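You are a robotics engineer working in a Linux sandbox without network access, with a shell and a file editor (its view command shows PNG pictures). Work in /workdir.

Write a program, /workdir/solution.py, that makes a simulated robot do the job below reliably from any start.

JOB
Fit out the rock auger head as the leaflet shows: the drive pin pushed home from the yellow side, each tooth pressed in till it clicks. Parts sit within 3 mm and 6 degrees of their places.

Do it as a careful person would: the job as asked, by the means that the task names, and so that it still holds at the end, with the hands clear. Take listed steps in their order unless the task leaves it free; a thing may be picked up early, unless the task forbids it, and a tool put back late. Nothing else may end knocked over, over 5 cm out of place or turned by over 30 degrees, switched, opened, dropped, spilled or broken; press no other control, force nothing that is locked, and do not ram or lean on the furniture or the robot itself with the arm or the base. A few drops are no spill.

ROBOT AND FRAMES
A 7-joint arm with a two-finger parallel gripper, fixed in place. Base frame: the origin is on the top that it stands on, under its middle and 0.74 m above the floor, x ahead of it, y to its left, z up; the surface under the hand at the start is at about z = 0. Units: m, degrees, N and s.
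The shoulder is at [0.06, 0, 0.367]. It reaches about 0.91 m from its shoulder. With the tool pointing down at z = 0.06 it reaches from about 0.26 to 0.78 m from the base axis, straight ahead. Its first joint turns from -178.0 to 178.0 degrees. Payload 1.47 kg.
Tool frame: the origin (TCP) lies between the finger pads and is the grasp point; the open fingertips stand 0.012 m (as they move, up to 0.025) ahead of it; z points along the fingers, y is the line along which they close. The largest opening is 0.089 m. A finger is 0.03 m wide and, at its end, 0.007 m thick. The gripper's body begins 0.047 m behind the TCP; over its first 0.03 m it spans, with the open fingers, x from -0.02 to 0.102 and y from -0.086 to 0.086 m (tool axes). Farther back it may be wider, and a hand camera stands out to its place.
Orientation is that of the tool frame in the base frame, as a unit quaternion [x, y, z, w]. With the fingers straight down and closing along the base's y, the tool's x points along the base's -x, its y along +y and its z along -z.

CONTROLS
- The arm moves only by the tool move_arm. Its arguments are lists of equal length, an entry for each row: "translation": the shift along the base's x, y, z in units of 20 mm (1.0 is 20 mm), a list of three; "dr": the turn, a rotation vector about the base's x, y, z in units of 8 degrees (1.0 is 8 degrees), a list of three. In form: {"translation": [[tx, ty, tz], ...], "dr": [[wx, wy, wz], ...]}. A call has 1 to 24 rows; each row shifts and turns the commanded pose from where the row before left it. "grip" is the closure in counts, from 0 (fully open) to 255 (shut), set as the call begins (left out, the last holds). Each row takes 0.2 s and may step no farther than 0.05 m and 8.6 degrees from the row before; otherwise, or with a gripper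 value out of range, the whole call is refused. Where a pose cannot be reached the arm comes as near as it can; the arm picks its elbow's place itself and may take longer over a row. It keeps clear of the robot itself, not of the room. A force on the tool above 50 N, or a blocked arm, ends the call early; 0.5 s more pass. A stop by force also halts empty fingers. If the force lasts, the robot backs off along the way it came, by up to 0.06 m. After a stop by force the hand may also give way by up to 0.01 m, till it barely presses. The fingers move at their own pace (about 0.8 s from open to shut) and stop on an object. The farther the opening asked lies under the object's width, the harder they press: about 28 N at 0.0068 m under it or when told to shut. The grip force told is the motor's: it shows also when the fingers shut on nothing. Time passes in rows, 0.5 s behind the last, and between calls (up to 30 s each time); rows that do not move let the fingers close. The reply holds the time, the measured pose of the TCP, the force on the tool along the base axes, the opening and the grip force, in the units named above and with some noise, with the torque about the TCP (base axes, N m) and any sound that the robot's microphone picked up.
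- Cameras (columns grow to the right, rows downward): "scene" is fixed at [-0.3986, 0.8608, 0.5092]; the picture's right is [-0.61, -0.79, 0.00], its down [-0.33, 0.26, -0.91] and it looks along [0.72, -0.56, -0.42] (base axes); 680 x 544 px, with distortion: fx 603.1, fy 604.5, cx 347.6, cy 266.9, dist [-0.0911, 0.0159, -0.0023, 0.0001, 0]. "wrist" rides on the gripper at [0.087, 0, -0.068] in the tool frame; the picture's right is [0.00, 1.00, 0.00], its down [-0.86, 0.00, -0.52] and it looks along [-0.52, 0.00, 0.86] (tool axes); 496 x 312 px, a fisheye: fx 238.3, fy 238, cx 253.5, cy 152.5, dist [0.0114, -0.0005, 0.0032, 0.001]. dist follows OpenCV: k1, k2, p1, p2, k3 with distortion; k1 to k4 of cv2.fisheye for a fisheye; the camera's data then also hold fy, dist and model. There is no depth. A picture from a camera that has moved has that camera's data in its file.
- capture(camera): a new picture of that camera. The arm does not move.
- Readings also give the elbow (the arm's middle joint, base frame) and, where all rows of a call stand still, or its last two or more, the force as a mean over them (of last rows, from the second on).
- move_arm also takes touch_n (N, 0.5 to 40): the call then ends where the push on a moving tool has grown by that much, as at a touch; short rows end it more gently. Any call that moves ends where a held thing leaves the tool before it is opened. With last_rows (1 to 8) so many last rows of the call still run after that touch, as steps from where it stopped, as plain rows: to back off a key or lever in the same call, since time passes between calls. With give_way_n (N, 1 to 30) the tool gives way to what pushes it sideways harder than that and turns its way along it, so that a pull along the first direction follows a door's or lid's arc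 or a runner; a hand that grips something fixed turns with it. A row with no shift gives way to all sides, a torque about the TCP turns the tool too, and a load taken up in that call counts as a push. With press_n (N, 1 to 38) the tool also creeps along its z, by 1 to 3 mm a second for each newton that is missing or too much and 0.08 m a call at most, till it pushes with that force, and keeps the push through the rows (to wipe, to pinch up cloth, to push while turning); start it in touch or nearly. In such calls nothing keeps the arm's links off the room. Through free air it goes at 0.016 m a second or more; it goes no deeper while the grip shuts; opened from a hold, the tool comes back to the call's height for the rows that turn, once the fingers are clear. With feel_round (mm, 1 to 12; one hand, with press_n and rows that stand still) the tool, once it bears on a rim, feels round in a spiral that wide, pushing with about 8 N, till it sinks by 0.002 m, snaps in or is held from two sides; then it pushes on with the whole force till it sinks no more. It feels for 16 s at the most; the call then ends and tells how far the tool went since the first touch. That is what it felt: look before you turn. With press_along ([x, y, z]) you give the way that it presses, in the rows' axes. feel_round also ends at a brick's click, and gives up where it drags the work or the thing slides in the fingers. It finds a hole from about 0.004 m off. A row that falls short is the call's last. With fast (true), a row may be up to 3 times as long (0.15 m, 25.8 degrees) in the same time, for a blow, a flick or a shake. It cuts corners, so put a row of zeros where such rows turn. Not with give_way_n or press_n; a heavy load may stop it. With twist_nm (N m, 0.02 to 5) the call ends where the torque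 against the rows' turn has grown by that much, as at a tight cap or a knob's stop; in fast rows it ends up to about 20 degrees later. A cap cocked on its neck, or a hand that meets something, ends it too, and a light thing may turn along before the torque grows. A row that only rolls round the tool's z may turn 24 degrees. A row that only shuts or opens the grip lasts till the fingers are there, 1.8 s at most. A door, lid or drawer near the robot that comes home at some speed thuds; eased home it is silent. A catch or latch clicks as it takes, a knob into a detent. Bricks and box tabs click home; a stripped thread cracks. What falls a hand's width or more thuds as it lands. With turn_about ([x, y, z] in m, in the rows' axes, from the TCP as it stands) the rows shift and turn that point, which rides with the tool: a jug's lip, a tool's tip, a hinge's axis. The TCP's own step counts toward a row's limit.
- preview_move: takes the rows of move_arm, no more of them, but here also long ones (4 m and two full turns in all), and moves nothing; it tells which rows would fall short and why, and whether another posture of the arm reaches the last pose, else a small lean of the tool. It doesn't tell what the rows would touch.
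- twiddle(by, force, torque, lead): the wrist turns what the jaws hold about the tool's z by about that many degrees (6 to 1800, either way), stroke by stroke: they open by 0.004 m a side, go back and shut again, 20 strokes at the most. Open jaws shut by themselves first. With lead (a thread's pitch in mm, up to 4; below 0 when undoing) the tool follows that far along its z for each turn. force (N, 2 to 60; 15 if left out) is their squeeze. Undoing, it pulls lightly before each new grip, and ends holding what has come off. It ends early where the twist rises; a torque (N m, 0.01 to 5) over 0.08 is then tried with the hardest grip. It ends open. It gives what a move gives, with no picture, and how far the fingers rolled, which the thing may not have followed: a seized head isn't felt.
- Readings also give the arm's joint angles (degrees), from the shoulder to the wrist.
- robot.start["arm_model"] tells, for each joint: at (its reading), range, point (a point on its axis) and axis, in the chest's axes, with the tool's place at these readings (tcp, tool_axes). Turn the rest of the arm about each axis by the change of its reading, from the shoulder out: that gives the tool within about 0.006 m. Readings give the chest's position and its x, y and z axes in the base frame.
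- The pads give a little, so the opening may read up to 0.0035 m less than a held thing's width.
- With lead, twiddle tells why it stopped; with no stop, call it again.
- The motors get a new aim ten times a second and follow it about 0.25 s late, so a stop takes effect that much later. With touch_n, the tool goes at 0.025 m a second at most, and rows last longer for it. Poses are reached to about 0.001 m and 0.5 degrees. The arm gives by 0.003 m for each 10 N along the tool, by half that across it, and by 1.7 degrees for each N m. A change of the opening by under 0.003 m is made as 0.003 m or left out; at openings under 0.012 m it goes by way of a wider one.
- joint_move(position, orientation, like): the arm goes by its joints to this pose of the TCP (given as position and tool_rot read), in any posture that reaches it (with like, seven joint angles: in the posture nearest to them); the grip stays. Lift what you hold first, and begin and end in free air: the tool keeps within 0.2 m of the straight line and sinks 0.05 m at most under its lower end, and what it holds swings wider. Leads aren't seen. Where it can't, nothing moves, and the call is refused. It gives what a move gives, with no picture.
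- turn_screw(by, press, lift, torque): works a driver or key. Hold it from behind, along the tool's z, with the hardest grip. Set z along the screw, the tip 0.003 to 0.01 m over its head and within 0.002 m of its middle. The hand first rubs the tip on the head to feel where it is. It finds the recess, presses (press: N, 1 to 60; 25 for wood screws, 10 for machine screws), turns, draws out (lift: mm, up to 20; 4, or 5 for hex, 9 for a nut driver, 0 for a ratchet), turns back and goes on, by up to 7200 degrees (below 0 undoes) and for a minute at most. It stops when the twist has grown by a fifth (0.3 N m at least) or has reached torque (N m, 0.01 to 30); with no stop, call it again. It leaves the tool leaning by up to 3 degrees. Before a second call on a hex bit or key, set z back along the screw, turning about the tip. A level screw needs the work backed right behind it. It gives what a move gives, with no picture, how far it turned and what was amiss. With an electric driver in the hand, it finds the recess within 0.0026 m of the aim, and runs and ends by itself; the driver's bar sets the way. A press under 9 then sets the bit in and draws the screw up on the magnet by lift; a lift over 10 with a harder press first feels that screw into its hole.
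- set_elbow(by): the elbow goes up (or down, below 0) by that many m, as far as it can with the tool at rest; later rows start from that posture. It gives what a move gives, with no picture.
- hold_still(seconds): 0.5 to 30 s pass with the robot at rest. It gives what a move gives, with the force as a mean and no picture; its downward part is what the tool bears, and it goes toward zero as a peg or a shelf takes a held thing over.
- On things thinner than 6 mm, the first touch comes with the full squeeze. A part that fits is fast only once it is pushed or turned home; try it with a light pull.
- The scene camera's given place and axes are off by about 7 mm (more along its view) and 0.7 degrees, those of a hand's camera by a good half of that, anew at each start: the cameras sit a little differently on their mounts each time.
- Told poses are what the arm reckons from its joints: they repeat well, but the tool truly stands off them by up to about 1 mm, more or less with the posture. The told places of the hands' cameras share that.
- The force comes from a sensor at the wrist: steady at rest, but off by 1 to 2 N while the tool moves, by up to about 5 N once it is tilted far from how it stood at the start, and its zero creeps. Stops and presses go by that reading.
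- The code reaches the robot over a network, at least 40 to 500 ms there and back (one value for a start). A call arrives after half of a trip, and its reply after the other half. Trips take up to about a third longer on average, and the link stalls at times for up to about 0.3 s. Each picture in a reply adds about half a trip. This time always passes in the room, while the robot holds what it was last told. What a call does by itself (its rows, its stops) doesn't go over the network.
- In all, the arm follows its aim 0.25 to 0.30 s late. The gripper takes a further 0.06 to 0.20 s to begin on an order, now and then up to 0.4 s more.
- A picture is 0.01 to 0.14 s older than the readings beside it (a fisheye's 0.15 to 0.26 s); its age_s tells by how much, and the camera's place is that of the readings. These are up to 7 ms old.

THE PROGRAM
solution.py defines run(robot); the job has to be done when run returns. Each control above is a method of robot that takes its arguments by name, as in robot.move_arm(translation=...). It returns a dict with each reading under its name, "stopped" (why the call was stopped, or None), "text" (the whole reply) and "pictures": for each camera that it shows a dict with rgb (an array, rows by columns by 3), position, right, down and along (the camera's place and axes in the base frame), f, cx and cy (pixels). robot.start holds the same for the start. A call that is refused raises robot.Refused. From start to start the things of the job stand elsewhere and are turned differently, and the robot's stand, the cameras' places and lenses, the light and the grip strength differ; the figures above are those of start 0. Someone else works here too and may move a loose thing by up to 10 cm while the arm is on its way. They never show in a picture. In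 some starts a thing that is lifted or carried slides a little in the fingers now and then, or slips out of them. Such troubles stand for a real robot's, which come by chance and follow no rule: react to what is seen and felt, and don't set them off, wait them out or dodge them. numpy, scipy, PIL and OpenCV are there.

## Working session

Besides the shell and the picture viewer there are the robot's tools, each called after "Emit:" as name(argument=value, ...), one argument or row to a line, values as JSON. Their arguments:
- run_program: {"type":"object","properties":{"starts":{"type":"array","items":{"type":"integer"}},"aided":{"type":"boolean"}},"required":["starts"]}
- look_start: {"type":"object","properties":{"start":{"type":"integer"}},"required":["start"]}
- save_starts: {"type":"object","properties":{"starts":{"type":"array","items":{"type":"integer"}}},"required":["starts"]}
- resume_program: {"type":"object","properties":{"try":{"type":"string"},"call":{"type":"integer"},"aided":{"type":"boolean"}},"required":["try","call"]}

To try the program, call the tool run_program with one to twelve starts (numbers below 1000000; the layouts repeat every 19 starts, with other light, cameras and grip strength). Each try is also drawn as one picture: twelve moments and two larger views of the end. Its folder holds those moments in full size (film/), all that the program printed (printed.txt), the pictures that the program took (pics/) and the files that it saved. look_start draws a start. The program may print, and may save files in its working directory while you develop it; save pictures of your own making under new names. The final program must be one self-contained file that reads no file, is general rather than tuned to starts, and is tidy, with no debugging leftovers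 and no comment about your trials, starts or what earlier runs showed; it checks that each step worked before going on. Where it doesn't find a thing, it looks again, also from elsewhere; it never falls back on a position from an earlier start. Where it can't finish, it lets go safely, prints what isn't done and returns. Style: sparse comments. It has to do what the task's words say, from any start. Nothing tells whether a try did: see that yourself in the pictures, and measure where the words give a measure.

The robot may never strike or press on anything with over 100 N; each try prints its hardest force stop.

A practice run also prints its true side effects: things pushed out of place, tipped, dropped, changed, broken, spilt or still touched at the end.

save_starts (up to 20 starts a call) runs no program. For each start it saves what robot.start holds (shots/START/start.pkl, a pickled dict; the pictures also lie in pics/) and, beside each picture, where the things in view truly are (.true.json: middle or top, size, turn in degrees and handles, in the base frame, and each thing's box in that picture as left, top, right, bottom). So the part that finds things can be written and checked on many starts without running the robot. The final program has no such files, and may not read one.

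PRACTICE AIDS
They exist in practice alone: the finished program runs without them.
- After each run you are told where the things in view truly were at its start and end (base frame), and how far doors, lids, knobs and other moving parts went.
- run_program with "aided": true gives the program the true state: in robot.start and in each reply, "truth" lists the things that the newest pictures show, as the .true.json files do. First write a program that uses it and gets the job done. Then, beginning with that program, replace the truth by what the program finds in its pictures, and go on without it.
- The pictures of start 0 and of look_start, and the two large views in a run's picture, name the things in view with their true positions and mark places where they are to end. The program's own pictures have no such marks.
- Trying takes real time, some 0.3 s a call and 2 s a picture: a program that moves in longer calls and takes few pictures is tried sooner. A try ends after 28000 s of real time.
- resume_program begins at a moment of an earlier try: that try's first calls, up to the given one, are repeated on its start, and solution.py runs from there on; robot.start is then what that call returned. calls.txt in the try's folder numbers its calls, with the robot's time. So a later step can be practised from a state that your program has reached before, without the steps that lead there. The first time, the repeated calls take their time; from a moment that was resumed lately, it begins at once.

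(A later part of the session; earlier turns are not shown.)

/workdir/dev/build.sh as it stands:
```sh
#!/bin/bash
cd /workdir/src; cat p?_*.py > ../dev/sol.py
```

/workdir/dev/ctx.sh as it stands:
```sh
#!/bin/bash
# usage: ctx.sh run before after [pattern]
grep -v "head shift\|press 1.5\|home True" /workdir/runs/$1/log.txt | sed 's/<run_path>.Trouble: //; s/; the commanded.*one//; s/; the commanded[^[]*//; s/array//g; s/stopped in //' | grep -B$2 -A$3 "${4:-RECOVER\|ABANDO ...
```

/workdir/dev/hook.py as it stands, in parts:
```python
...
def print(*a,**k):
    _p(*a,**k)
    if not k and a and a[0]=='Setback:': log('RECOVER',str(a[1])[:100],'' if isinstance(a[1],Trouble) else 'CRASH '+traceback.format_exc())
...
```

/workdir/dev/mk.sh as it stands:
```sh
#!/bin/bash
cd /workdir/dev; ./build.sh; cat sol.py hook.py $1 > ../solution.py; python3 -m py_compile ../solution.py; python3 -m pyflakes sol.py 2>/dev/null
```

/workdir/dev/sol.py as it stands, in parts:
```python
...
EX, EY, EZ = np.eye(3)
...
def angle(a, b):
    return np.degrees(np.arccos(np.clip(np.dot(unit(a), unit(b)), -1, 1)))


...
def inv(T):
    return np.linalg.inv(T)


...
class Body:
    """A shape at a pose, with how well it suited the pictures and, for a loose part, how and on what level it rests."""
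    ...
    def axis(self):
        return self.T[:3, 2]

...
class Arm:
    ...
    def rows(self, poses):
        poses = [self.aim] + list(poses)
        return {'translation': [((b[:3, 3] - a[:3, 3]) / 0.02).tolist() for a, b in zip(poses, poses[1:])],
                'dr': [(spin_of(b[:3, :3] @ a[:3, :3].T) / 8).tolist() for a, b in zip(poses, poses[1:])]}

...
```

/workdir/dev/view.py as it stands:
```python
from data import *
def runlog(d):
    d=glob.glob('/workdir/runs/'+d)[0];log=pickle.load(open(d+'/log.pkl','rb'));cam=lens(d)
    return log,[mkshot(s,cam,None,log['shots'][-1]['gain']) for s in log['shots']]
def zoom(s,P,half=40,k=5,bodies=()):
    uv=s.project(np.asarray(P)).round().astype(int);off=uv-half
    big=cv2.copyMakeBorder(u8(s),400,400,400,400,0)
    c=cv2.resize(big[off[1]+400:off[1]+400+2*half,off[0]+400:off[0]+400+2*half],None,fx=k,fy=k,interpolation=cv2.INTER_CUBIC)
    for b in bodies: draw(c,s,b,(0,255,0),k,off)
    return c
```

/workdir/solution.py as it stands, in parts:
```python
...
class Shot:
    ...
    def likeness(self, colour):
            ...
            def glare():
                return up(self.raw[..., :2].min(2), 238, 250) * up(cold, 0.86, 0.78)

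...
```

Emit:
run_program(
  starts=[3016,3020,3003,3009],
  aided=true,
)

```text
start 3016: the program ran to its end; ended at 674 s after 351 calls; force stops 0; side effects: none; picture: runs/026_start3016/film.png
truly, at the start (base frame, m): wear sleeve middle [0.147, 0.725, 0.019], turned -74.0 degrees; wear sleeve middle [0.238, 0.331, 0.019], turned 127.0 degrees; wear sleeve middle [0.151, 0.447, 0.019], turned -118.0 degrees; wear sleeve middle [0.343, 0.709, 0.019], turned 124.0 degrees; wear collar middle [0.246, 0.628, 0.005], turned -27.0 degrees; pilot point middle [0.439, 0.314, 0.043], turned -32.0 degrees; drive pin middle [0.145, 0.316, 0.007], turned -52.0 degrees; bullet tooth middle [0.054, 0.432, 0.014], turned -55.0 degrees; bullet tooth middle [0.457, 0.211, 0.014], turned -154.0 degrees; bullet tooth middle [0.359, 0.307, 0.014], turned -70.0 degrees; bullet tooth middle [0.355, 0.068, 0.014], turned 111.0 degrees; leaflet middle [0.604, 0.407, 0.133], turned -90.0 degrees
truly, at the end (base frame, m): wear sleeve middle [0.287, 0.367, 0.111], turned -127.0 degrees; wear sleeve middle [0.282, 0.504, 0.111], turned -98.0 degrees; wear sleeve middle [0.333, 0.534, 0.111], turned -120.0 degrees; wear sleeve middle [0.338, 0.396, 0.111], turned 54.0 degrees; wear collar middle [0.31, 0.45, 0.097], turned -77.0 degrees; pilot point middle [0.31, 0.45, 0.145], turned 90.0 degrees; drive pin middle [0.302, 0.45, 0.122], turned -90.0 degrees; bullet tooth middle [0.272, 0.501, 0.138], turned 60.0 degrees; bullet tooth middle [0.323, 0.537, 0.138], turned -4.0 degrees; bullet tooth middle [0.348, 0.399, 0.138], turned -127.0 degrees; bullet tooth middle [0.297, 0.363, 0.138], turned 136.0 degrees; leaflet middle [0.604, 0.407, 0.133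], turned -90.0 degrees
The auger head is fitted out.

start 3020: the program ran to its end; ended at 761 s after 390 calls; force stops 0; side effects: none; picture: runs/026_start3020/film.png
truly, at the start (base frame, m): wear sleeve middle [0.363, 0.732, 0.019], turned -68.0 degrees; wear sleeve middle [0.159, 0.656, 0.019], turned 106.0 degrees; wear sleeve middle [0.223, 0.686, 0.019], turned 100.0 degrees; wear sleeve middle [0.368, 0.644, 0.019], turned -80.0 degrees; wear collar middle [0.074, 0.756, 0.005], turned -168.0 degrees; pilot point middle [0.409, 0.407, 0.043], turned -6.0 degrees; drive pin middle [0.124, 0.421, 0.007], turned -111.0 degrees; bullet tooth middle [0.122, 0.508, 0.014], turned -111.0 degrees; bullet tooth middle [0.328, 0.102, 0.014], turned -59.0 degrees; bullet tooth middle [0.023, 0.436, 0.014], turned -129.0 degrees; bullet tooth middle [0.451, 0.313, 0.014], turned 36.0 degrees; leaflet middle [0.6, 0.561, 0.133], turned -88.0 degrees
truly, at the end (base frame, m): wear sleeve middle [0.338, 0.446, 0.111], turned -110.0 degrees; wear sleeve middle [0.333, 0.583, 0.111], turned 81.0 degrees; wear sleeve middle [0.282, 0.554, 0.111], turned -22.0 degrees; wear sleeve middle [0.287, 0.417, 0.111], turned 53.0 degrees; wear collar middle [0.31, 0.501, 0.097], turned -138.0 degrees; pilot point middle [0.31, 0.5, 0.145], turned 90.0 degrees; drive pin middle [0.302, 0.5, 0.122], turned -90.0 degrees; bullet tooth middle [0.272, 0.551, 0.138], turned 75.0 degrees; bullet tooth middle [0.323, 0.587, 0.138], turned 2.0 degrees; bullet tooth middle [0.297, 0.413, 0.138], turned 111.0 degrees; bullet tooth middle [0.348, 0.449, 0.138], turned -64.0 degrees; leaflet middle [0.6, 0.561, 0.133], turned -88.0 degrees
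Setback: the wear sleeve was missed
The auger head is fitted out.

start 3003: the program ran to its end; ended at 800 s after 440 calls; force stops 0; side effects: none; picture: runs/026_start3003/film.png
truly, at the start (base frame, m): wear sleeve middle [0.446, -0.239, 0.019], turned -95.0 degrees; wear sleeve middle [0.31, -0.135, 0.019], turned -126.0 degrees; wear sleeve middle [0.76, -0.302, 0.019], turned -31.0 degrees; wear sleeve middle [0.6, -0.37, 0.019], turned 175.0 degrees; wear collar middle [0.635, -0.275, 0.005], turned 104.0 degrees; pilot point middle [0.459, -0.171, 0.043], turned 123.0 degrees; drive pin middle [0.228, -0.243, 0.007], turned 142.0 degrees; bullet tooth middle [0.085, -0.19, 0.014], turned -4.0 degrees; bullet tooth middle [0.205, -0.125, 0.014], turned -121.0 degrees; bullet tooth middle [0.546, -0.366, 0.014], turned -12.0 degrees; bullet tooth middle [0.349, -0.22, 0.014], turned 93.0 degrees; leaflet middle [0.353, -0.649, 0.133], turned 176.0 degrees
truly, at the end (base frame, m): wear sleeve middle [0.316, -0.337, 0.111], turned 83.0 degrees; wear sleeve middle [0.454, -0.332, 0.111], turned 93.0 degrees; wear sleeve middle [0.346, -0.388, 0.111], turned -115.0 degrees; wear sleeve middle [0.484, -0.383, 0.112], turned 30.0 degrees; wear collar middle [0.4, -0.361, 0.097], turned -67.0 degrees; pilot point middle [0.4, -0.361, 0.145], turned 0.0 degrees; drive pin middle [0.4, -0.352, 0.122], turned -179.0 degrees; bullet tooth middle [0.312, -0.347, 0.138], turned 52.0 degrees; bullet tooth middle [0.451, -0.322, 0.138], turned -130.0 degrees; bullet tooth middle [0.349, -0.398, 0.138], turned 114.0 degrees; bullet tooth middle [0.487, -0.373, 0.138], turned -101.0 degrees; leaflet middle [0.353, -0.649, 0.133],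 turned 176.0 degrees
Setback: a move was cut short: stopped in row 5: the held thing left the tool; the commanded pose is now the measured one
The auger head is fitted out.

start 3009: the program ran to its end; ended at 939 s after 463 calls; force stops 0; side effects: none; picture: runs/026_start3009/film.png
truly, at the start (base frame, m): wear sleeve middle [0.574, -0.261, 0.019], turned -6.0 degrees; wear sleeve middle [0.502, -0.191, 0.019], turned -29.0 degrees; wear sleeve middle [0.537, -0.401, 0.019], turned -30.0 degrees; wear sleeve middle [0.583, -0.204, 0.019], turned 77.0 degrees; wear collar middle [0.69, -0.093, 0.005], turned -31.0 degrees; pilot point middle [0.223, -0.442, 0.043], turned 146.0 degrees; drive pin middle [0.314, -0.098, 0.007], turned -170.0 degrees; bullet tooth middle [0.431, -0.078, 0.014], turned -111.0 degrees; bullet tooth middle [0.12, -0.194, 0.014], turned 100.0 degrees; bullet tooth middle [0.258, -0.346, 0.014], turned -177.0 degrees; bullet tooth middle [0.031, -0.32, 0.014], turned -174.0 degrees
truly, at the end (base frame, m): wear sleeve middle [0.317, -0.287, 0.111], turned -65.0 degrees; wear sleeve middle [0.454, -0.282, 0.111], turned 7.0 degrees; wear sleeve middle [0.484, -0.333, 0.111], turned 80.0 degrees; wear sleeve middle [0.346, -0.338, 0.111], turned 130.0 degrees; wear collar middle [0.4, -0.311, 0.097], turned 158.0 degrees; pilot point middle [0.4, -0.31, 0.145], turned 0.0 degrees; drive pin middle [0.399, -0.302, 0.122], turned -180.0 degrees; bullet tooth middle [0.451, -0.272, 0.138], turned -88.0 degrees; bullet tooth middle [0.313, -0.297, 0.138], turned -165.0 degrees; bullet tooth middle [0.349, -0.348, 0.138], turned 170.0 degrees; bullet tooth middle [0.487, -0.323, 0.138], turned -78.0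 degrees; leaflet middle [0.53, -0.562, 0.133], turned 176.0 degrees
Setback: the tooth did not go in
Setback: the tooth did not go in
Setback: the tooth did not go in
Setback: the tooth did not go in
The auger head is fitted out.
```

```bash
cd /workdir/dev; ./ctx.sh 026_start3009 14 22 "did not go in" | grep -v "low way" | head -100
```

```text
 578.2    in hand #51 [ 0.1 -0.4  0.1] [0.  0.4 0. ] 0.73 65 w27.6
 584.2    touch (3, 0.004) True 4.7
 589.7 PICK tooth [ 0.54 -0.12  0.01] lean 60s w25 cost 0.7
 600.0    POSTURE  [ 56. -13. -55.  -5.  41.  23. -26.] left 1 4.2s one-step swerve [-33.   6. -39.] room 20->17
 600.0    looked #53 True 2.6mm 0.3deg  1
 612.3    in hand #54 [ 0.7 -0.2  0.6] [-0.   1.1  0. ] 0.67 64 w26.0
 612.3 INSERT tooth 9 cost 0.5 short 0
 629.0    POSTURE load [-27.  -0.  26.  -0.  -0.  -1.  -0.] left 5 4.0s one-step swerve [-0. -0.  1.] room 13->13
 629.0    in hand #55 [-0.8  0.1 -0.7] [-0.   0.6  0. ] 0.43 41 w26.0
 632.0    touch True p[ 0.9  0.2 25.8] r[-0.2  0.1  0.1] F[2. 0. 1.] w26.0
 635.6    press 10  p[ 0.4 -0.1 25.4] r[ 0.3 -0.7  0.1] F[ 1. -0.  9.] w26.0
 652.6    press 14 feel p[-0.8 -5.  24.7] r[ 0.1 -0.7 -1.1] F[ 1. -2.  8.] w26.0
 656.2    press 12  p[-1.2 -4.9 24.6] r[ 0.3 -0.9 -0.9] F[ 2. -2.  9.] w26.0
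 658.4 RECOVER the tooth did not go in 
 661.5 INSERT tooth 9 cost 0.5 short 0
 663.9    in hand #56 [-0.9  0.  -0.7] [ 0.  -0.1 -0. ] 0.47 44 w26.0
 667.0    touch True p[ 0.3  1.  26.2] r[-0.1  0.2 -0.1] F[2. 0. 1.] w26.0
 670.8    press 10  p[ 0.1  0.1 25.6] r[ 0.7 -0.6  0.1] F[1. 0. 9.] w26.0
 687.8    press 14 feel p[-2.3 -3.5 24.8] r[ 0.6 -0.3 -2.2] F[-1.  2.  8.] w26.0
 691.3    press 12  p[-2.8 -3.3 24.6] r[ 0.7 -0.8 -2.5] F[1. 1. 9.] w26.0
 693.5 RECOVER the tooth did not go in 
 696.7 INSERT tooth 9 cost 0.5 short 0
 699.0    in hand #57 [-0.7  0.  -0.5] [ 0.   0.1 -0. ] 0.45 41 w26.0
 702.1    touch True p[ 0.1  0.6 26.2] r[-0.2  0.2 -0.2] F[ 2. -0.  1.] w26.0
 705.9    press 10  p[-0.4 -0.1 26. ] r[ 0.4 -0.6  0.2] F[ 0. -1.  9.] w26.0
 722.9    press 14 feel p[-2.7 -4.9 24.7] r[ 0.3 -0.6  1.4] F[2. 1. 6.] w26.4
 726.5    press 12  p[-3.2 -5.2 24.4] r[ 0.5 -0.8  1.4] F[ 0.  0. 10.] w26.4
 728.6 RECOVER the tooth did not go in 
 731.6 INSERT tooth 9 cost 0.5 short 0
 734.0    in hand #58 [-0.5  0.1 -0.2] [-0.  -0.1  0. ] 0.53 47 w26.4
 737.0    touch True p[ 1.   0.4 26.1] r[ 0.4 -0.2 -0.1] F[ 1. -0.  1.] w26.4
 740.8    press 10  p[-0.3 -0.3 25.2] r[ 1.1 -1.  -0. ] F[ 2. -1.  7.] w26.4
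 757.7    press 14 feel p[-3.6 -3.3 23.9] r[ 1.  -0.9  3.6] F[ 2. -4.  8.] w26.4
 761.3    press 12  p[-3.9 -3.9 23.4] r[ 1.7 -1.5  4.1] F[ 0. -3. 10.] w26.4
 763.5 RECOVER the tooth did not go in 
 766.6 SETDOWN (([ 0.54, -0.12,  0.02]), np.float64(0.2))
 776.4    in hand #59 [ 0.4 -0.2  0.4] [-0.1  0.3  0.1] 0.77 70 w26.4
 782.3    touch (3, 0.004) True 7.9
 787.9 PICK tooth [ 0.54 -0.12  0.01] lean 45s w25 cost 0.7
 793.0    looked #61 True 0.7mm 0.3deg  1
 805.1    in hand #62 [0.1 0.2 0.2] [ 0.  -0.4 -0. ] 0.56 48 w26.0
 805.1 INSERT tooth 9 cost 0.3 short 0
 822.1    POSTURE load [-40.  -2.  41.   0.  -4.  -4.   3.] left 4 4.7s one-step swerve [-0.  1. -3.] room 14->10
 822.1    in hand #63 [ 0.  -0.1  0. ] [ 0.  -0.1 -0. ] 0.51 44 w26.0
 825.2    touch True p[ 0.7 -0.2 24. ] r[-0.1 -0.1  0.1] F[ 1. -0. -2.] w26.0
 828.8    press 10  p[-0.8 -0.4  1.4] r[ 0.5 -1.  -0. ] F[ 1. -1.  8.] w26.0
 834.2    press 25  p[-0.5 -1.   0.5] r[ 1.9 -2.   0.3] F[-3. -1. 23.] w26.0
 841.2    standing tooth #64 0.8
 841.2    home False
 841.2 DRIVE tooth 9
 854.6    touch True p[0.  0.9 1.5] r[-0.2  0.   0.1] F[-0. -1. -0.] w0.0
 858.4    HEARD snap
 858.4    press 38  p[-0.5  0.4  0.1] r[ 0.7 -1.5  0. ] F[-5. -3. 38.] w0.0
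 883.0    standing pilot #68 -0.9
 883.0    standing pin #68 None
```

```bash
cd /workdir/dev; grep "head shift\|in hand #5[4-8]\|in hand #63" ../runs/026_start3009/log.txt | awk '$1>600 && $1<830'; cat > t_rim.py <<'E'
from view import *
log,shots=runlog('026_start3009');rows=[]
head=Body('head',log['head'])
for i in (54,55,58,63):
    s=shots[i];e=log['shots'][i];b=Body('tooth',s.tool@inv(e['G']))
    tr=[t for t in e['truth'] if t['name']=='bullet tooth'];t=min(tr,key=lambda t:np.linalg.norm(np.array(t['centre'])-b.middle))
    print(i,'err in tool frame',(np.array(t['centre'])-b.middle)@s.tool[:3,:3]*1e3,'tilt',t.get('tilt'),'model tilt %.1f'%angle(b.axis,EZ),'yaw',t.get('yaw'),'axis',b.axis, 'tool-frame axis',b.axis@s.tool[:3,:3])
    fitted=[Body(k,T) for k,T in e['bodies'] if k=='sleeve']
    rows.append(np.vstack([zoom(s,b.middle,80,2),zoom(s,b.middle,80,2,[b]+fitted)]))
cv2.imwrite('/workdir/tmp/a.png',cv2.resize(np.hstack(rows)[...,::-1],None,fx=1.2,fy=1.2,interpolation=cv2.INTER_CUBIC))
E
python3 t_rim.py
```

```text
 612.3    in hand #54 [ 0.7 -0.2  0.6] [-0.   1.1  0. ] 0.67 64 w26.0
 629.0    in hand #55 [-0.8  0.1 -0.7] [-0.   0.6  0. ] 0.43 41 w26.0
 629.0    head shift [-0.95 -0.98 -0.27]
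 663.9    in hand #56 [-0.9  0.  -0.7] [ 0.  -0.1 -0. ] 0.47 44 w26.0
 663.9    head shift [-1.07 -1.07 -0.24]
 699.0    in hand #57 [-0.7  0.  -0.5] [ 0.   0.1 -0. ] 0.45 41 w26.0
 699.0    head shift [-1.05 -1.08 -0.29]
 734.0    in hand #58 [-0.5  0.1 -0.2] [-0.  -0.1  0. ] 0.53 47 w26.4
 734.0    head shift [-0.91 -0.95 -0.26]
 822.1    in hand #63 [ 0.  -0.1  0. ] [ 0.  -0.1 -0. ] 0.51 44 w26.0
 822.1    head shift [-1.57 -0.1  -0.61]
54 err in tool frame [1.81 0.57 1.51] tilt 93 model tilt 94.5 yaw 135.0 axis [-0.85 -0.52 -0.08] tool-frame axis [-0.88 -0.   -0.48]
55 err in tool frame [-1.71 -0.    2.52] tilt 20 model tilt 22.4 yaw 160.0 axis [ 0.12 -0.36  0.92] tool-frame axis [-0.88 -0.   -0.47]
58 err in tool frame [-2.47  0.01  3.23] tilt 15 model tilt 22.3 yaw 158.0 axis [ 0.11 -0.36  0.93] tool-frame axis [-0.88 -0.   -0.47]
63 err in tool frame [-0.71  0.57  1.02] tilt 22 model tilt 21.8 yaw 172.0 axis [ 0.11 -0.36  0.93] tool-frame axis [-0.7   0.   -0.71]
```

View /workdir/tmp/a.png

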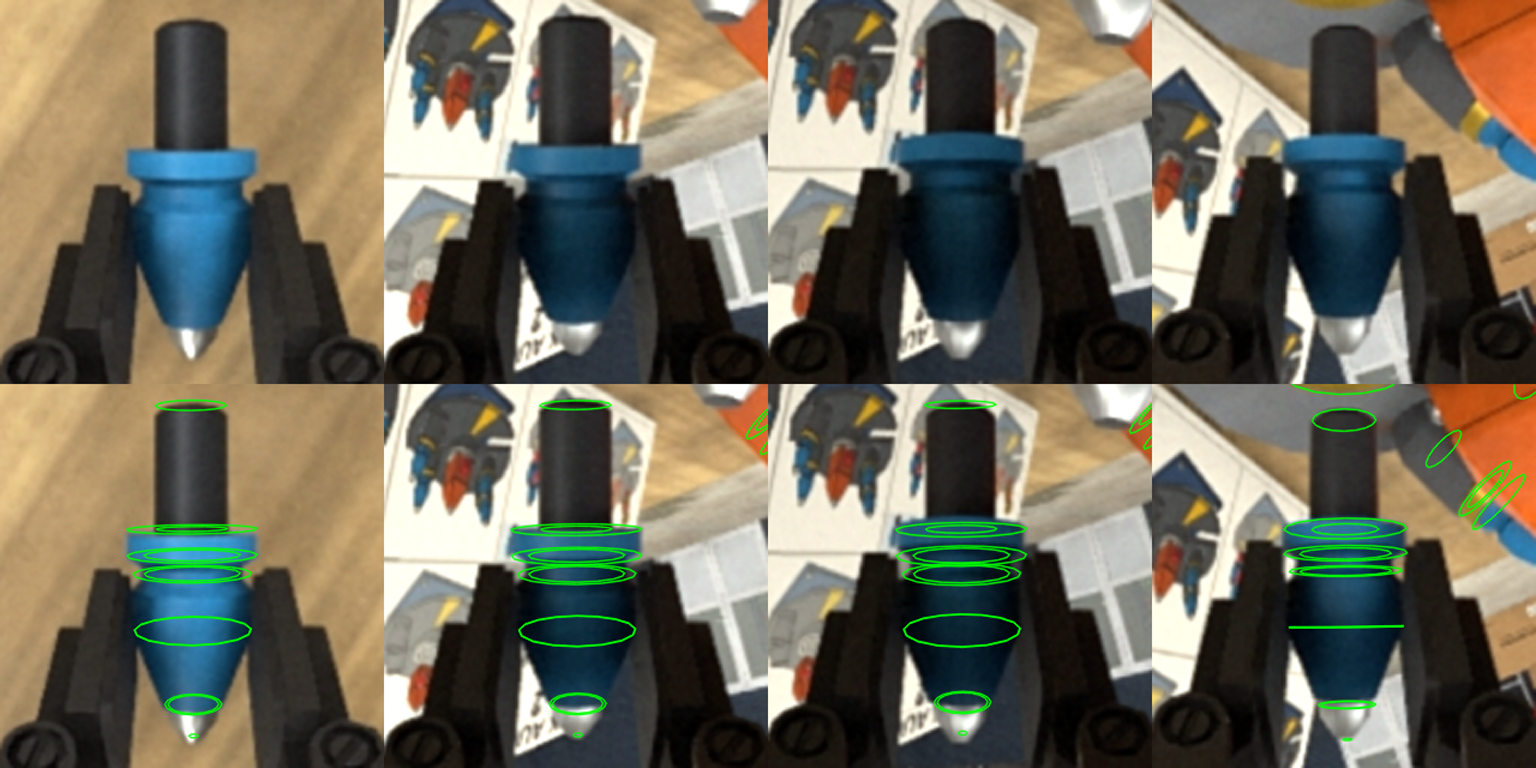

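```bash
cd /workdir/dev; ./mk.sh; sed -i 's/min(2), 238, 250)/min(2), 338, 350)/' ../solution.py; grep -c "338, 350" ../solution.py
```

```text
1
```

Emit:
run_program(
  starts=[3016],
  aided=true,
)

```text
start 3016: the program ran to its end; ended at 686 s after 362 calls; force stops 0; side effects: none; picture: runs/027_start3016/film.png
truly, at the start (base frame, m): wear sleeve middle [0.147, 0.725, 0.019], turned -74.0 degrees; wear sleeve middle [0.238, 0.331, 0.019], turned 127.0 degrees; wear sleeve middle [0.151, 0.447, 0.019], turned -118.0 degrees; wear sleeve middle [0.343, 0.709, 0.019], turned 124.0 degrees; wear collar middle [0.246, 0.628, 0.005], turned -27.0 degrees; pilot point middle [0.439, 0.314, 0.043], turned -32.0 degrees; drive pin middle [0.145, 0.316, 0.007], turned -52.0 degrees; bullet tooth middle [0.054, 0.432, 0.014], turned -55.0 degrees; bullet tooth middle [0.457, 0.211, 0.014], turned -154.0 degrees; bullet tooth middle [0.359, 0.307, 0.014], turned -70.0 degrees; bullet tooth middle [0.355, 0.068, 0.014], turned 111.0 degrees; leaflet middle [0.604, 0.407, 0.133], turned -90.0 degrees
truly, at the end (base frame, m): wear sleeve middle [0.287, 0.366, 0.111], turned -126.0 degrees; wear sleeve middle [0.282, 0.504, 0.111], turned -97.0 degrees; wear sleeve middle [0.333, 0.534, 0.111], turned -123.0 degrees; wear sleeve middle [0.338, 0.396, 0.111], turned 52.0 degrees; wear collar middle [0.31, 0.45, 0.097], turned -37.0 degrees; pilot point middle [0.31, 0.45, 0.145], turned 90.0 degrees; drive pin middle [0.302, 0.45, 0.122], turned -90.0 degrees; bullet tooth middle [0.272, 0.501, 0.138], turned 61.0 degrees; bullet tooth middle [0.323, 0.537, 0.138], turned -4.0 degrees; bullet tooth middle [0.348, 0.399, 0.138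], turned -84.0 degrees; bullet tooth middle [0.297, 0.363, 0.138], turned 135.0 degrees; leaflet middle [0.604, 0.407, 0.133], turned -90.0 degrees
The auger head is fitted out.
```

```bash
cd /workdir/dev; grep -A3 "PICK sleeve \[0.15 0.45" ../runs/027_start3016/log.txt | cut -c1-110; grep -c CRASH ../runs/027_start3016/log.txt; ./build.sh; cp sol.py ../solution.py; cd ..; python3 -m py_compile solution.py; awk 'length>125' solution.py; grep -c "truth\|pickle\|338, 350" solution.py; cp -r src tmp/src_v7; md5sum solution.py; python3 -c "print(4009%19,4018%19)"
```

```text
 185.2 PICK sleeve [0.15 0.45 0.02] lean 0t w34 cost 0.1
 203.8    looked #21 True 0.7mm 0.0deg  8
 215.5    in hand #22 [ 0.1 -0.1 -0.1] [-0.   0.5 -0. ] 0.76 54 w33.7
 215.5 INSERT sleeve 4 cost 0.1 short 3
0
0
4fd4d0af9ab9900da351a014eb781275  solution.py
0 9
```

Emit:
run_program(
  starts=[4009,4010,4011,4012,4013,4014,4015,4016,4017],
)

```text
start 4009: the program ran to its end; ended at 860 s after 485 calls; force stops 0; side effects: none; picture: runs/028_start4009/film.png
truly, at the start (base frame, m): wear sleeve middle [0.159, 0.555, 0.019], turned 27.0 degrees; wear sleeve middle [0.233, 0.683, 0.019], turned 161.0 degrees; wear sleeve middle [0.427, 0.619, 0.019], turned -117.0 degrees; wear sleeve middle [0.345, 0.678, 0.019], turned -144.0 degrees; wear collar middle [0.156, 0.406, 0.005], turned -79.0 degrees; pilot point middle [0.239, 0.458, 0.043], turned -66.0 degrees; drive pin middle [0.182, 0.285, 0.007], turned -84.0 degrees; bullet tooth middle [0.341, 0.073, 0.013], turned 46.0 degrees; bullet tooth middle [0.449, 0.267, 0.014], turned -167.0 degrees; bullet tooth middle [0.381, 0.243, 0.013], turned 63.0 degrees; bullet tooth middle [0.202, 0.193, 0.014],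 turned -67.0 degrees; leaflet middle [0.63, 0.363, 0.133], turned -83.0 degrees
truly, at the end (base frame, m): wear sleeve middle [0.383, 0.484, 0.111], turned 6.0 degrees; wear sleeve middle [0.332, 0.454, 0.111], turned -97.0 degrees; wear sleeve middle [0.337, 0.316, 0.111], turned -159.0 degrees; wear sleeve middle [0.388, 0.346, 0.111], turned -172.0 degrees; wear collar middle [0.36, 0.4, 0.097], turned -119.0 degrees; pilot point middle [0.36, 0.4, 0.145], turned -90.0 degrees; drive pin middle [0.352, 0.399, 0.122], turned -90.0 degrees; bullet tooth middle [0.347, 0.313, 0.138], turned -108.0 degrees; bullet tooth middle [0.373, 0.487, 0.138], turned 13.0 degrees; bullet tooth middle [0.398, 0.349, 0.138], turned -32.0 degrees; bullet tooth middle [0.322, 0.451, 0.138], turned 5.0 degrees; leaflet middle [0.63, 0.363, 0.133], turned -83.0 degrees
Setback: a move was cut short: stopped in row 7: the held thing left the tool; the commanded pose is now the measured one
Setback: a move was cut short: stopped in row 6: the held thing left the tool; the commanded pose is now the measured one
Setback: a move was cut short: stopped in row 3: the held thing left the tool; the commanded pose is now the measured one
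The auger head is fitted out.

start 4010: the program ran to its end; ended at 822 s after 433 calls; force stops 0; side effects: none; picture: runs/028_start4010/film.png
truly, at the start (base frame, m): wear sleeve middle [0.446, -0.239, 0.019], turned -95.0 degrees; wear sleeve middle [0.31, -0.135, 0.019], turned -126.0 degrees; wear sleeve middle [0.76, -0.302, 0.019], turned -31.0 degrees; wear sleeve middle [0.6, -0.37, 0.019], turned 175.0 degrees; wear collar middle [0.635, -0.275, 0.005], turned 104.0 degrees; pilot point middle [0.459, -0.171, 0.043], turned 123.0 degrees; drive pin middle [0.228, -0.243, 0.007], turned 142.0 degrees; bullet tooth middle [0.085, -0.19, 0.014], turned -4.0 degrees; bullet tooth middle [0.205, -0.125, 0.014], turned -121.0 degrees; bullet tooth middle [0.546, -0.366, 0.014], turned -12.0 degrees; bullet tooth middle [0.349, -0.22, 0.014], turned 93.0 degrees
truly, at the end (base frame, m): wear sleeve middle [0.316, -0.337, 0.111], turned 84.0 degrees; wear sleeve middle [0.454, -0.332, 0.111], turned -122.0 degrees; wear sleeve middle [0.346, -0.388, 0.111], turned -114.0 degrees; wear sleeve middle [0.483, -0.383, 0.111], turned -140.0 degrees; wear collar middle [0.4, -0.361, 0.097], turned -59.0 degrees; pilot point middle [0.4, -0.361, 0.145], turned 180.0 degrees; drive pin middle [0.399, -0.352, 0.122], turned -180.0 degrees; bullet tooth middle [0.312, -0.347, 0.138], turned 52.0 degrees; bullet tooth middle [0.451, -0.322, 0.138], turned -107.0 degrees; bullet tooth middle [0.349, -0.398, 0.138], turned 137.0 degrees; bullet tooth middle [0.487, -0.373, 0.138], turned -105.0 degrees; leaflet middle [0.353, -0.649, 0.133], turned 176.0 degrees
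Setback: the wear collar sits askew in the fingers
Setback: the wear collar has slid in the fingers
Setback: a move was cut short: stopped in row 11: the held thing left the tool; the commanded pose is now the measured one
Setback: the wear sleeve was missed
The auger head is fitted out.

start 4011: the program ran to its end; ended at 729 s after 399 calls; force stops 0; side effects: none; picture: runs/028_start4011/film.png
truly, at the start (base frame, m): wear sleeve middle [0.274, 0.344, 0.019], turned 158.0 degrees; wear sleeve middle [0.298, 0.189, 0.019], turned -157.0 degrees; wear sleeve middle [0.235, 0.154, 0.019], turned -108.0 degrees; wear sleeve middle [0.167, 0.445, 0.019], turned 39.0 degrees; wear collar middle [0.434, 0.184, 0.005], turned 76.0 degrees; pilot point middle [0.504, 0.459, 0.043], turned 154.0 degrees; drive pin middle [0.544, 0.286, 0.007], turned -38.0 degrees; bullet tooth middle [0.621, 0.197, 0.014], turned -49.0 degrees; bullet tooth middle [0.58, 0.468, 0.014], turned 12.0 degrees; bullet tooth middle [0.636, 0.419, 0.014], turned -132.0 degrees; bullet tooth middle [0.803, 0.219, 0.014], turned -60.0 degrees
truly, at the end (base frame, m): wear sleeve middle [0.316, 0.383, 0.111], turned 14.0 degrees; wear sleeve middle [0.346, 0.332, 0.111], turned -99.0 degrees; wear sleeve middle [0.454, 0.389, 0.111], turned 141.0 degrees; wear sleeve middle [0.483, 0.338, 0.111], turned 86.0 degrees; wear collar middle [0.4, 0.36, 0.097], turned 150.0 degrees; pilot point middle [0.399, 0.361, 0.145], turned 0.0 degrees; drive pin middle [0.399, 0.352, 0.122], turned 0.0 degrees; bullet tooth middle [0.487, 0.347, 0.138], turned -43.0 degrees; bullet tooth middle [0.349, 0.322, 0.138], turned 143.0 degrees; bullet tooth middle [0.451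, 0.398, 0.138], turned -103.0 degrees; bullet tooth middle [0.312, 0.373, 0.138], turned 7.0 degrees; leaflet middle [0.412, 0.644, 0.133], turned 4.0 degrees
The auger head is fitted out.

start 4012: the program ran to its end; ended at 891 s after 495 calls; force stops 0; side effects: none; picture: runs/028_start4012/film.png
truly, at the start (base frame, m): wear sleeve middle [0.48, 0.163, 0.019], turned 149.0 degrees; wear sleeve middle [0.818, 0.257, 0.019], turned 57.0 degrees; wear sleeve middle [0.569, 0.274, 0.019], turned -127.0 degrees; wear sleeve middle [0.573, 0.412, 0.019], turned -36.0 degrees; wear collar middle [0.711, 0.229, 0.005], turned -155.0 degrees; pilot point middle [0.44, 0.218, 0.043], turned 153.0 degrees; drive pin middle [0.37, 0.032, 0.007], turned -132.0 degrees; bullet tooth middle [0.413, 0.135, 0.014], turned -138.0 degrees; bullet tooth middle [0.308, 0.051, 0.014], turned -54.0 degrees; bullet tooth middle [0.271, -0.044, 0.014], turned -105.0 degrees; bullet tooth middle [0.51, -0.174, 0.014], turned -55.0 degrees
truly, at the end (base frame, m): wear sleeve middle [0.555, 0.006, 0.111], turned -38.0 degrees; wear sleeve middle [0.591, 0.122, 0.111], turned 147.0 degrees; wear sleeve middle [0.648, 0.107, 0.111], turned -33.0 degrees; wear sleeve middle [0.498, 0.021, 0.111], turned -126.0 degrees; wear collar middle [0.573, 0.064, 0.097], turned 140.0 degrees; pilot point middle [0.573, 0.063, 0.145], turned -135.0 degrees; drive pin middle [0.567, 0.069, 0.122], turned -135.0 degrees; bullet tooth middle [0.502, 0.011, 0.138], turned 69.0 degrees; bullet tooth middle [0.564, 0.001, 0.138], turned 58.0 degrees; bullet tooth middle [0.582, 0.126, 0.138], turned -11.0 degrees; bullet tooth middle [0.644, 0.116, 0.138], turned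 -41.0 degrees; leaflet middle [0.805, -0.099, 0.133], turned -128.0 degrees
Setback: a move was cut short: stopped in row 11: the held thing left the tool; the commanded pose is now the measured one
Setback: a move was cut short: stopped in row 4: the held thing left the tool; the commanded pose is now the measured one
Setback: a move was cut short: stopped in row 15: the held thing left the tool; the commanded pose is now the measured one
Setback: a move was cut short: stopped in row 13: the held thing left the tool; the commanded pose is now the measured one
The auger head is fitted out.

start 4013: the program ran to its end; ended at 704 s after 395 calls; force stops 0; side effects: none; picture: runs/028_start4013/film.png
truly, at the start (base frame, m): wear sleeve middle [0.45, 0.669, 0.019], turned -5.0 degrees; wear sleeve middle [0.392, 0.511, 0.019], turned -90.0 degrees; wear sleeve middle [0.322, 0.507, 0.019], turned 114.0 degrees; wear sleeve middle [0.114, 0.437, 0.019], turned 19.0 degrees; wear collar middle [0.205, 0.681, 0.005], turned 173.0 degrees; pilot point middle [0.34, 0.222, 0.043], turned 170.0 degrees; drive pin middle [0.139, 0.354, 0.007], turned -100.0 degrees; bullet tooth middle [0.454, 0.141, 0.014], turned -5.0 degrees; bullet tooth middle [0.296, 0.006, 0.013], turned -93.0 degrees; bullet tooth middle [0.247, -0.025, 0.013], turned -41.0 degrees; bullet tooth middle [0.223, 0.126, 0.013], turned 6.0 degrees
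truly, at the end (base frame, m): wear sleeve middle [0.282, 0.404, 0.111], turned 155.0 degrees; wear sleeve middle [0.333, 0.434, 0.111], turned 72.0 degrees; wear sleeve middle [0.338, 0.296, 0.111], turned 150.0 degrees; wear sleeve middle [0.287, 0.266, 0.111], turned 139.0 degrees; wear collar middle [0.31, 0.35, 0.097], turned -137.0 degrees; pilot point middle [0.31, 0.35, 0.145], turned -90.0 degrees; drive pin middle [0.302, 0.35, 0.122], turned -90.0 degrees; bullet tooth middle [0.348, 0.299, 0.138], turned -42.0 degrees; bullet tooth middle [0.323, 0.437, 0.138], turned 94.0 degrees; bullet tooth middle [0.297, 0.263, 0.138], turned 169.0 degrees; bullet tooth middle [0.272, 0.401, 0.138], turned -17.0 degrees; leaflet middle [0.593, 0.403, 0.133], turned -94.0 degrees
Setback: the drive pin was missed
The auger head is fitted out.

start 4014: the program ran to its end; ended at 796 s after 405 calls; force stops 0; side effects: none; picture: runs/028_start4014/film.png
truly, at the start (base frame, m): wear sleeve middle [0.778, 0.194, 0.019], turned -53.0 degrees; wear sleeve middle [0.533, 0.246, 0.019], turned -174.0 degrees; wear sleeve middle [0.602, 0.162, 0.019], turned 71.0 degrees; wear sleeve middle [0.703, 0.311, 0.019], turned -60.0 degrees; wear collar middle [0.425, 0.377, 0.005], turned -116.0 degrees; pilot point middle [0.277, 0.275, 0.043], turned 88.0 degrees; drive pin middle [0.24, 0.368, 0.007], turned 165.0 degrees; bullet tooth middle [0.39, 0.465, 0.014], turned 99.0 degrees; bullet tooth middle [0.094, 0.389, 0.014], turned 37.0 degrees; bullet tooth middle [0.563, 0.302, 0.014], turned 99.0 degrees; bullet tooth middle [0.297, 0.112, 0.014], turned -31.0 degrees; leaflet middle [0.456, -0.047, 0.133], turned -177.0 degrees
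truly, at the end (base frame, m): wear sleeve middle [0.454, 0.268, 0.111], turned 16.0 degrees; wear sleeve middle [0.316, 0.263, 0.111], turned -145.0 degrees; wear sleeve middle [0.484, 0.217, 0.111], turned 120.0 degrees; wear sleeve middle [0.346, 0.212, 0.111], turned -6.0 degrees; wear collar middle [0.401, 0.24, 0.097], turned -160.0 degrees; pilot point middle [0.4, 0.24, 0.145], turned 0.0 degrees; drive pin middle [0.4, 0.248, 0.122], turned 180.0 degrees; bullet tooth middle [0.487, 0.227, 0.138], turned -144.0 degrees; bullet tooth middle [0.451, 0.278, 0.138], turned -65.0 degrees; bullet tooth middle [0.313, 0.253, 0.138], turned -56.0 degrees; bullet tooth middle [0.349, 0.202, 0.138], turned 175.0 degrees; leaflet middle [0.456, -0.047, 0.133], turned -177.0 degrees
Setback: a move was cut short: stopped in row 5: the held thing left the tool; the commanded pose is now the measured one
Setback: a move was cut short: stopped in row 6: the held thing left the tool; the commanded pose is now the measured one
The auger head is fitted out.

start 4015: the program ran to its end; ended at 909 s after 512 calls; force stops 0; side effects: none; picture: runs/028_start4015/film.png
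truly, at the start (base frame, m): wear sleeve middle [0.708, 0.327, 0.019], turned 141.0 degrees; wear sleeve middle [0.375, 0.211, 0.019], turned 62.0 degrees; wear sleeve middle [0.427, 0.336, 0.019], turned 37.0 degrees; wear sleeve middle [0.465, 0.242, 0.019], turned 34.0 degrees; wear collar middle [0.333, 0.31, 0.005], turned 124.0 degrees; pilot point middle [0.285, 0.16, 0.043], turned 5.0 degrees; drive pin middle [0.247, 0.044, 0.007], turned -157.0 degrees; bullet tooth middle [0.372, -0.077, 0.014], turned -91.0 degrees; bullet tooth middle [0.341, 0.108, 0.014], turned 69.0 degrees; bullet tooth middle [0.633, 0.125, 0.014], turned 2.0 degrees; bullet tooth middle [0.228, -0.266, 0.014], turned 44.0 degrees
truly, at the end (base frame, m): wear sleeve middle [0.449, -0.03, 0.111], turned 71.0 degrees; wear sleeve middle [0.485, 0.086, 0.111], turned 39.0 degrees; wear sleeve middle [0.542, 0.072, 0.111], turned 109.0 degrees; wear sleeve middle [0.392, -0.015, 0.111], turned -52.0 degrees; wear collar middle [0.466, 0.029, 0.097], turned 109.0 degrees; pilot point middle [0.467, 0.028, 0.145], turned 45.0 degrees; drive pin middle [0.461, 0.034, 0.122], turned -135.0 degrees; bullet tooth middle [0.458, -0.034, 0.138], turned -166.0 degrees; bullet tooth middle [0.538, 0.081, 0.138], turned -32.0 degrees; bullet tooth middle [0.396, -0.024, 0.138], turned 100.0 degrees; bullet tooth middle [0.475, 0.091, 0.138], turned 8.0 degrees; leaflet middle [0.606, -0.219, 0.133], turned -140.0 degrees
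Setback: a move was cut short: stopped in row 8: the held thing left the tool; the commanded pose is now the measured one
Setback: a move was cut short: stopped in row 4: the held thing left the tool; the commanded pose is now the measured one
The auger head is fitted out.

start 4016: the program ran to its end; ended at 700 s after 385 calls; force stops 0; side effects: none; picture: runs/028_start4016/film.png
truly, at the start (base frame, m): wear sleeve middle [0.574, -0.261, 0.019], turned -6.0 degrees; wear sleeve middle [0.502, -0.191, 0.019], turned -29.0 degrees; wear sleeve middle [0.536, -0.401, 0.019], turned -30.0 degrees; wear sleeve middle [0.583, -0.204, 0.019], turned 77.0 degrees; wear collar middle [0.69, -0.093, 0.005], turned -31.0 degrees; pilot point middle [0.223, -0.442, 0.043], turned 146.0 degrees; drive pin middle [0.314, -0.098, 0.007], turned -170.0 degrees; bullet tooth middle [0.431, -0.078, 0.014], turned -111.0 degrees; bullet tooth middle [0.12, -0.194, 0.014], turned 100.0 degrees; bullet tooth middle [0.258, -0.346, 0.014], turned -177.0 degrees; bullet tooth middle [0.031, -0.32, 0.014], turned -174.0 degrees
truly, at the end (base frame, m): wear sleeve middle [0.316, -0.287, 0.111], turned -67.0 degrees; wear sleeve middle [0.454, -0.282, 0.111], turned 147.0 degrees; wear sleeve middle [0.483, -0.333, 0.111], turned 45.0 degrees; wear sleeve middle [0.346, -0.338, 0.111], turned 92.0 degrees; wear collar middle [0.4, -0.311, 0.097], turned 158.0 degrees; pilot point middle [0.4, -0.311, 0.145], turned 0.0 degrees; drive pin middle [0.399, -0.302, 0.122], turned -180.0 degrees; bullet tooth middle [0.312, -0.297, 0.138], turned 49.0 degrees; bullet tooth middle [0.451, -0.272, 0.138], turned 48.0 degrees; bullet tooth middle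 [0.349, -0.348, 0.138], turned 113.0 degrees; bullet tooth middle [0.487, -0.323, 0.138], turned -74.0 degrees; leaflet middle [0.53, -0.562, 0.133], turned 176.0 degrees
The auger head is fitted out.

start 4017: the program ran to its end; ended at 712 s after 397 calls; force stops 0; side effects: none; picture: runs/028_start4017/film.png
truly, at the start (base frame, m): wear sleeve middle [0.727, 0.328, 0.019], turned 71.0 degrees; wear sleeve middle [0.692, 0.256, 0.019], turned 4.0 degrees; wear sleeve middle [0.69, 0.171, 0.019], turned 39.0 degrees; wear sleeve middle [0.575, 0.349, 0.019], turned 143.0 degrees; wear collar middle [0.599, 0.268, 0.005], turned 56.0 degrees; pilot point middle [0.461, 0.265, 0.043], turned -136.0 degrees; drive pin middle [0.335, 0.187, 0.007], turned -129.0 degrees; bullet tooth middle [0.363, 0.047, 0.013], turned 58.0 degrees; bullet tooth middle [0.398, 0.015, 0.013], turned 88.0 degrees; bullet tooth middle [0.385, 0.201, 0.014], turned -122.0 degrees; bullet tooth middle [0.292, 0.084, 0.014], turned -97.0 degrees
truly, at the end (base frame, m): wear sleeve middle [0.555, 0.157, 0.111], turned -178.0 degrees; wear sleeve middle [0.519, 0.041, 0.111], turned -76.0 degrees; wear sleeve middle [0.462, 0.056, 0.111], turned 88.0 degrees; wear sleeve middle [0.612, 0.142, 0.111], turned -126.0 degrees; wear collar middle [0.538, 0.099, 0.097], turned -69.0 degrees; pilot point middle [0.538, 0.099, 0.145], turned -135.0 degrees; drive pin middle [0.532, 0.105, 0.122], turned -135.0 degrees; bullet tooth middle [0.546, 0.162, 0.138], turned -17.0 degrees; bullet tooth middle [0.529, 0.036, 0.138], turned -168.0 degrees; bullet tooth middle [0.608, 0.152, 0.138], turned -103.0 degrees; bullet tooth middle [0.466, 0.047, 0.138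], turned 100.0 degrees; leaflet middle [0.805, -0.021, 0.133], turned -135.0 degrees
The auger head is fitted out.
```

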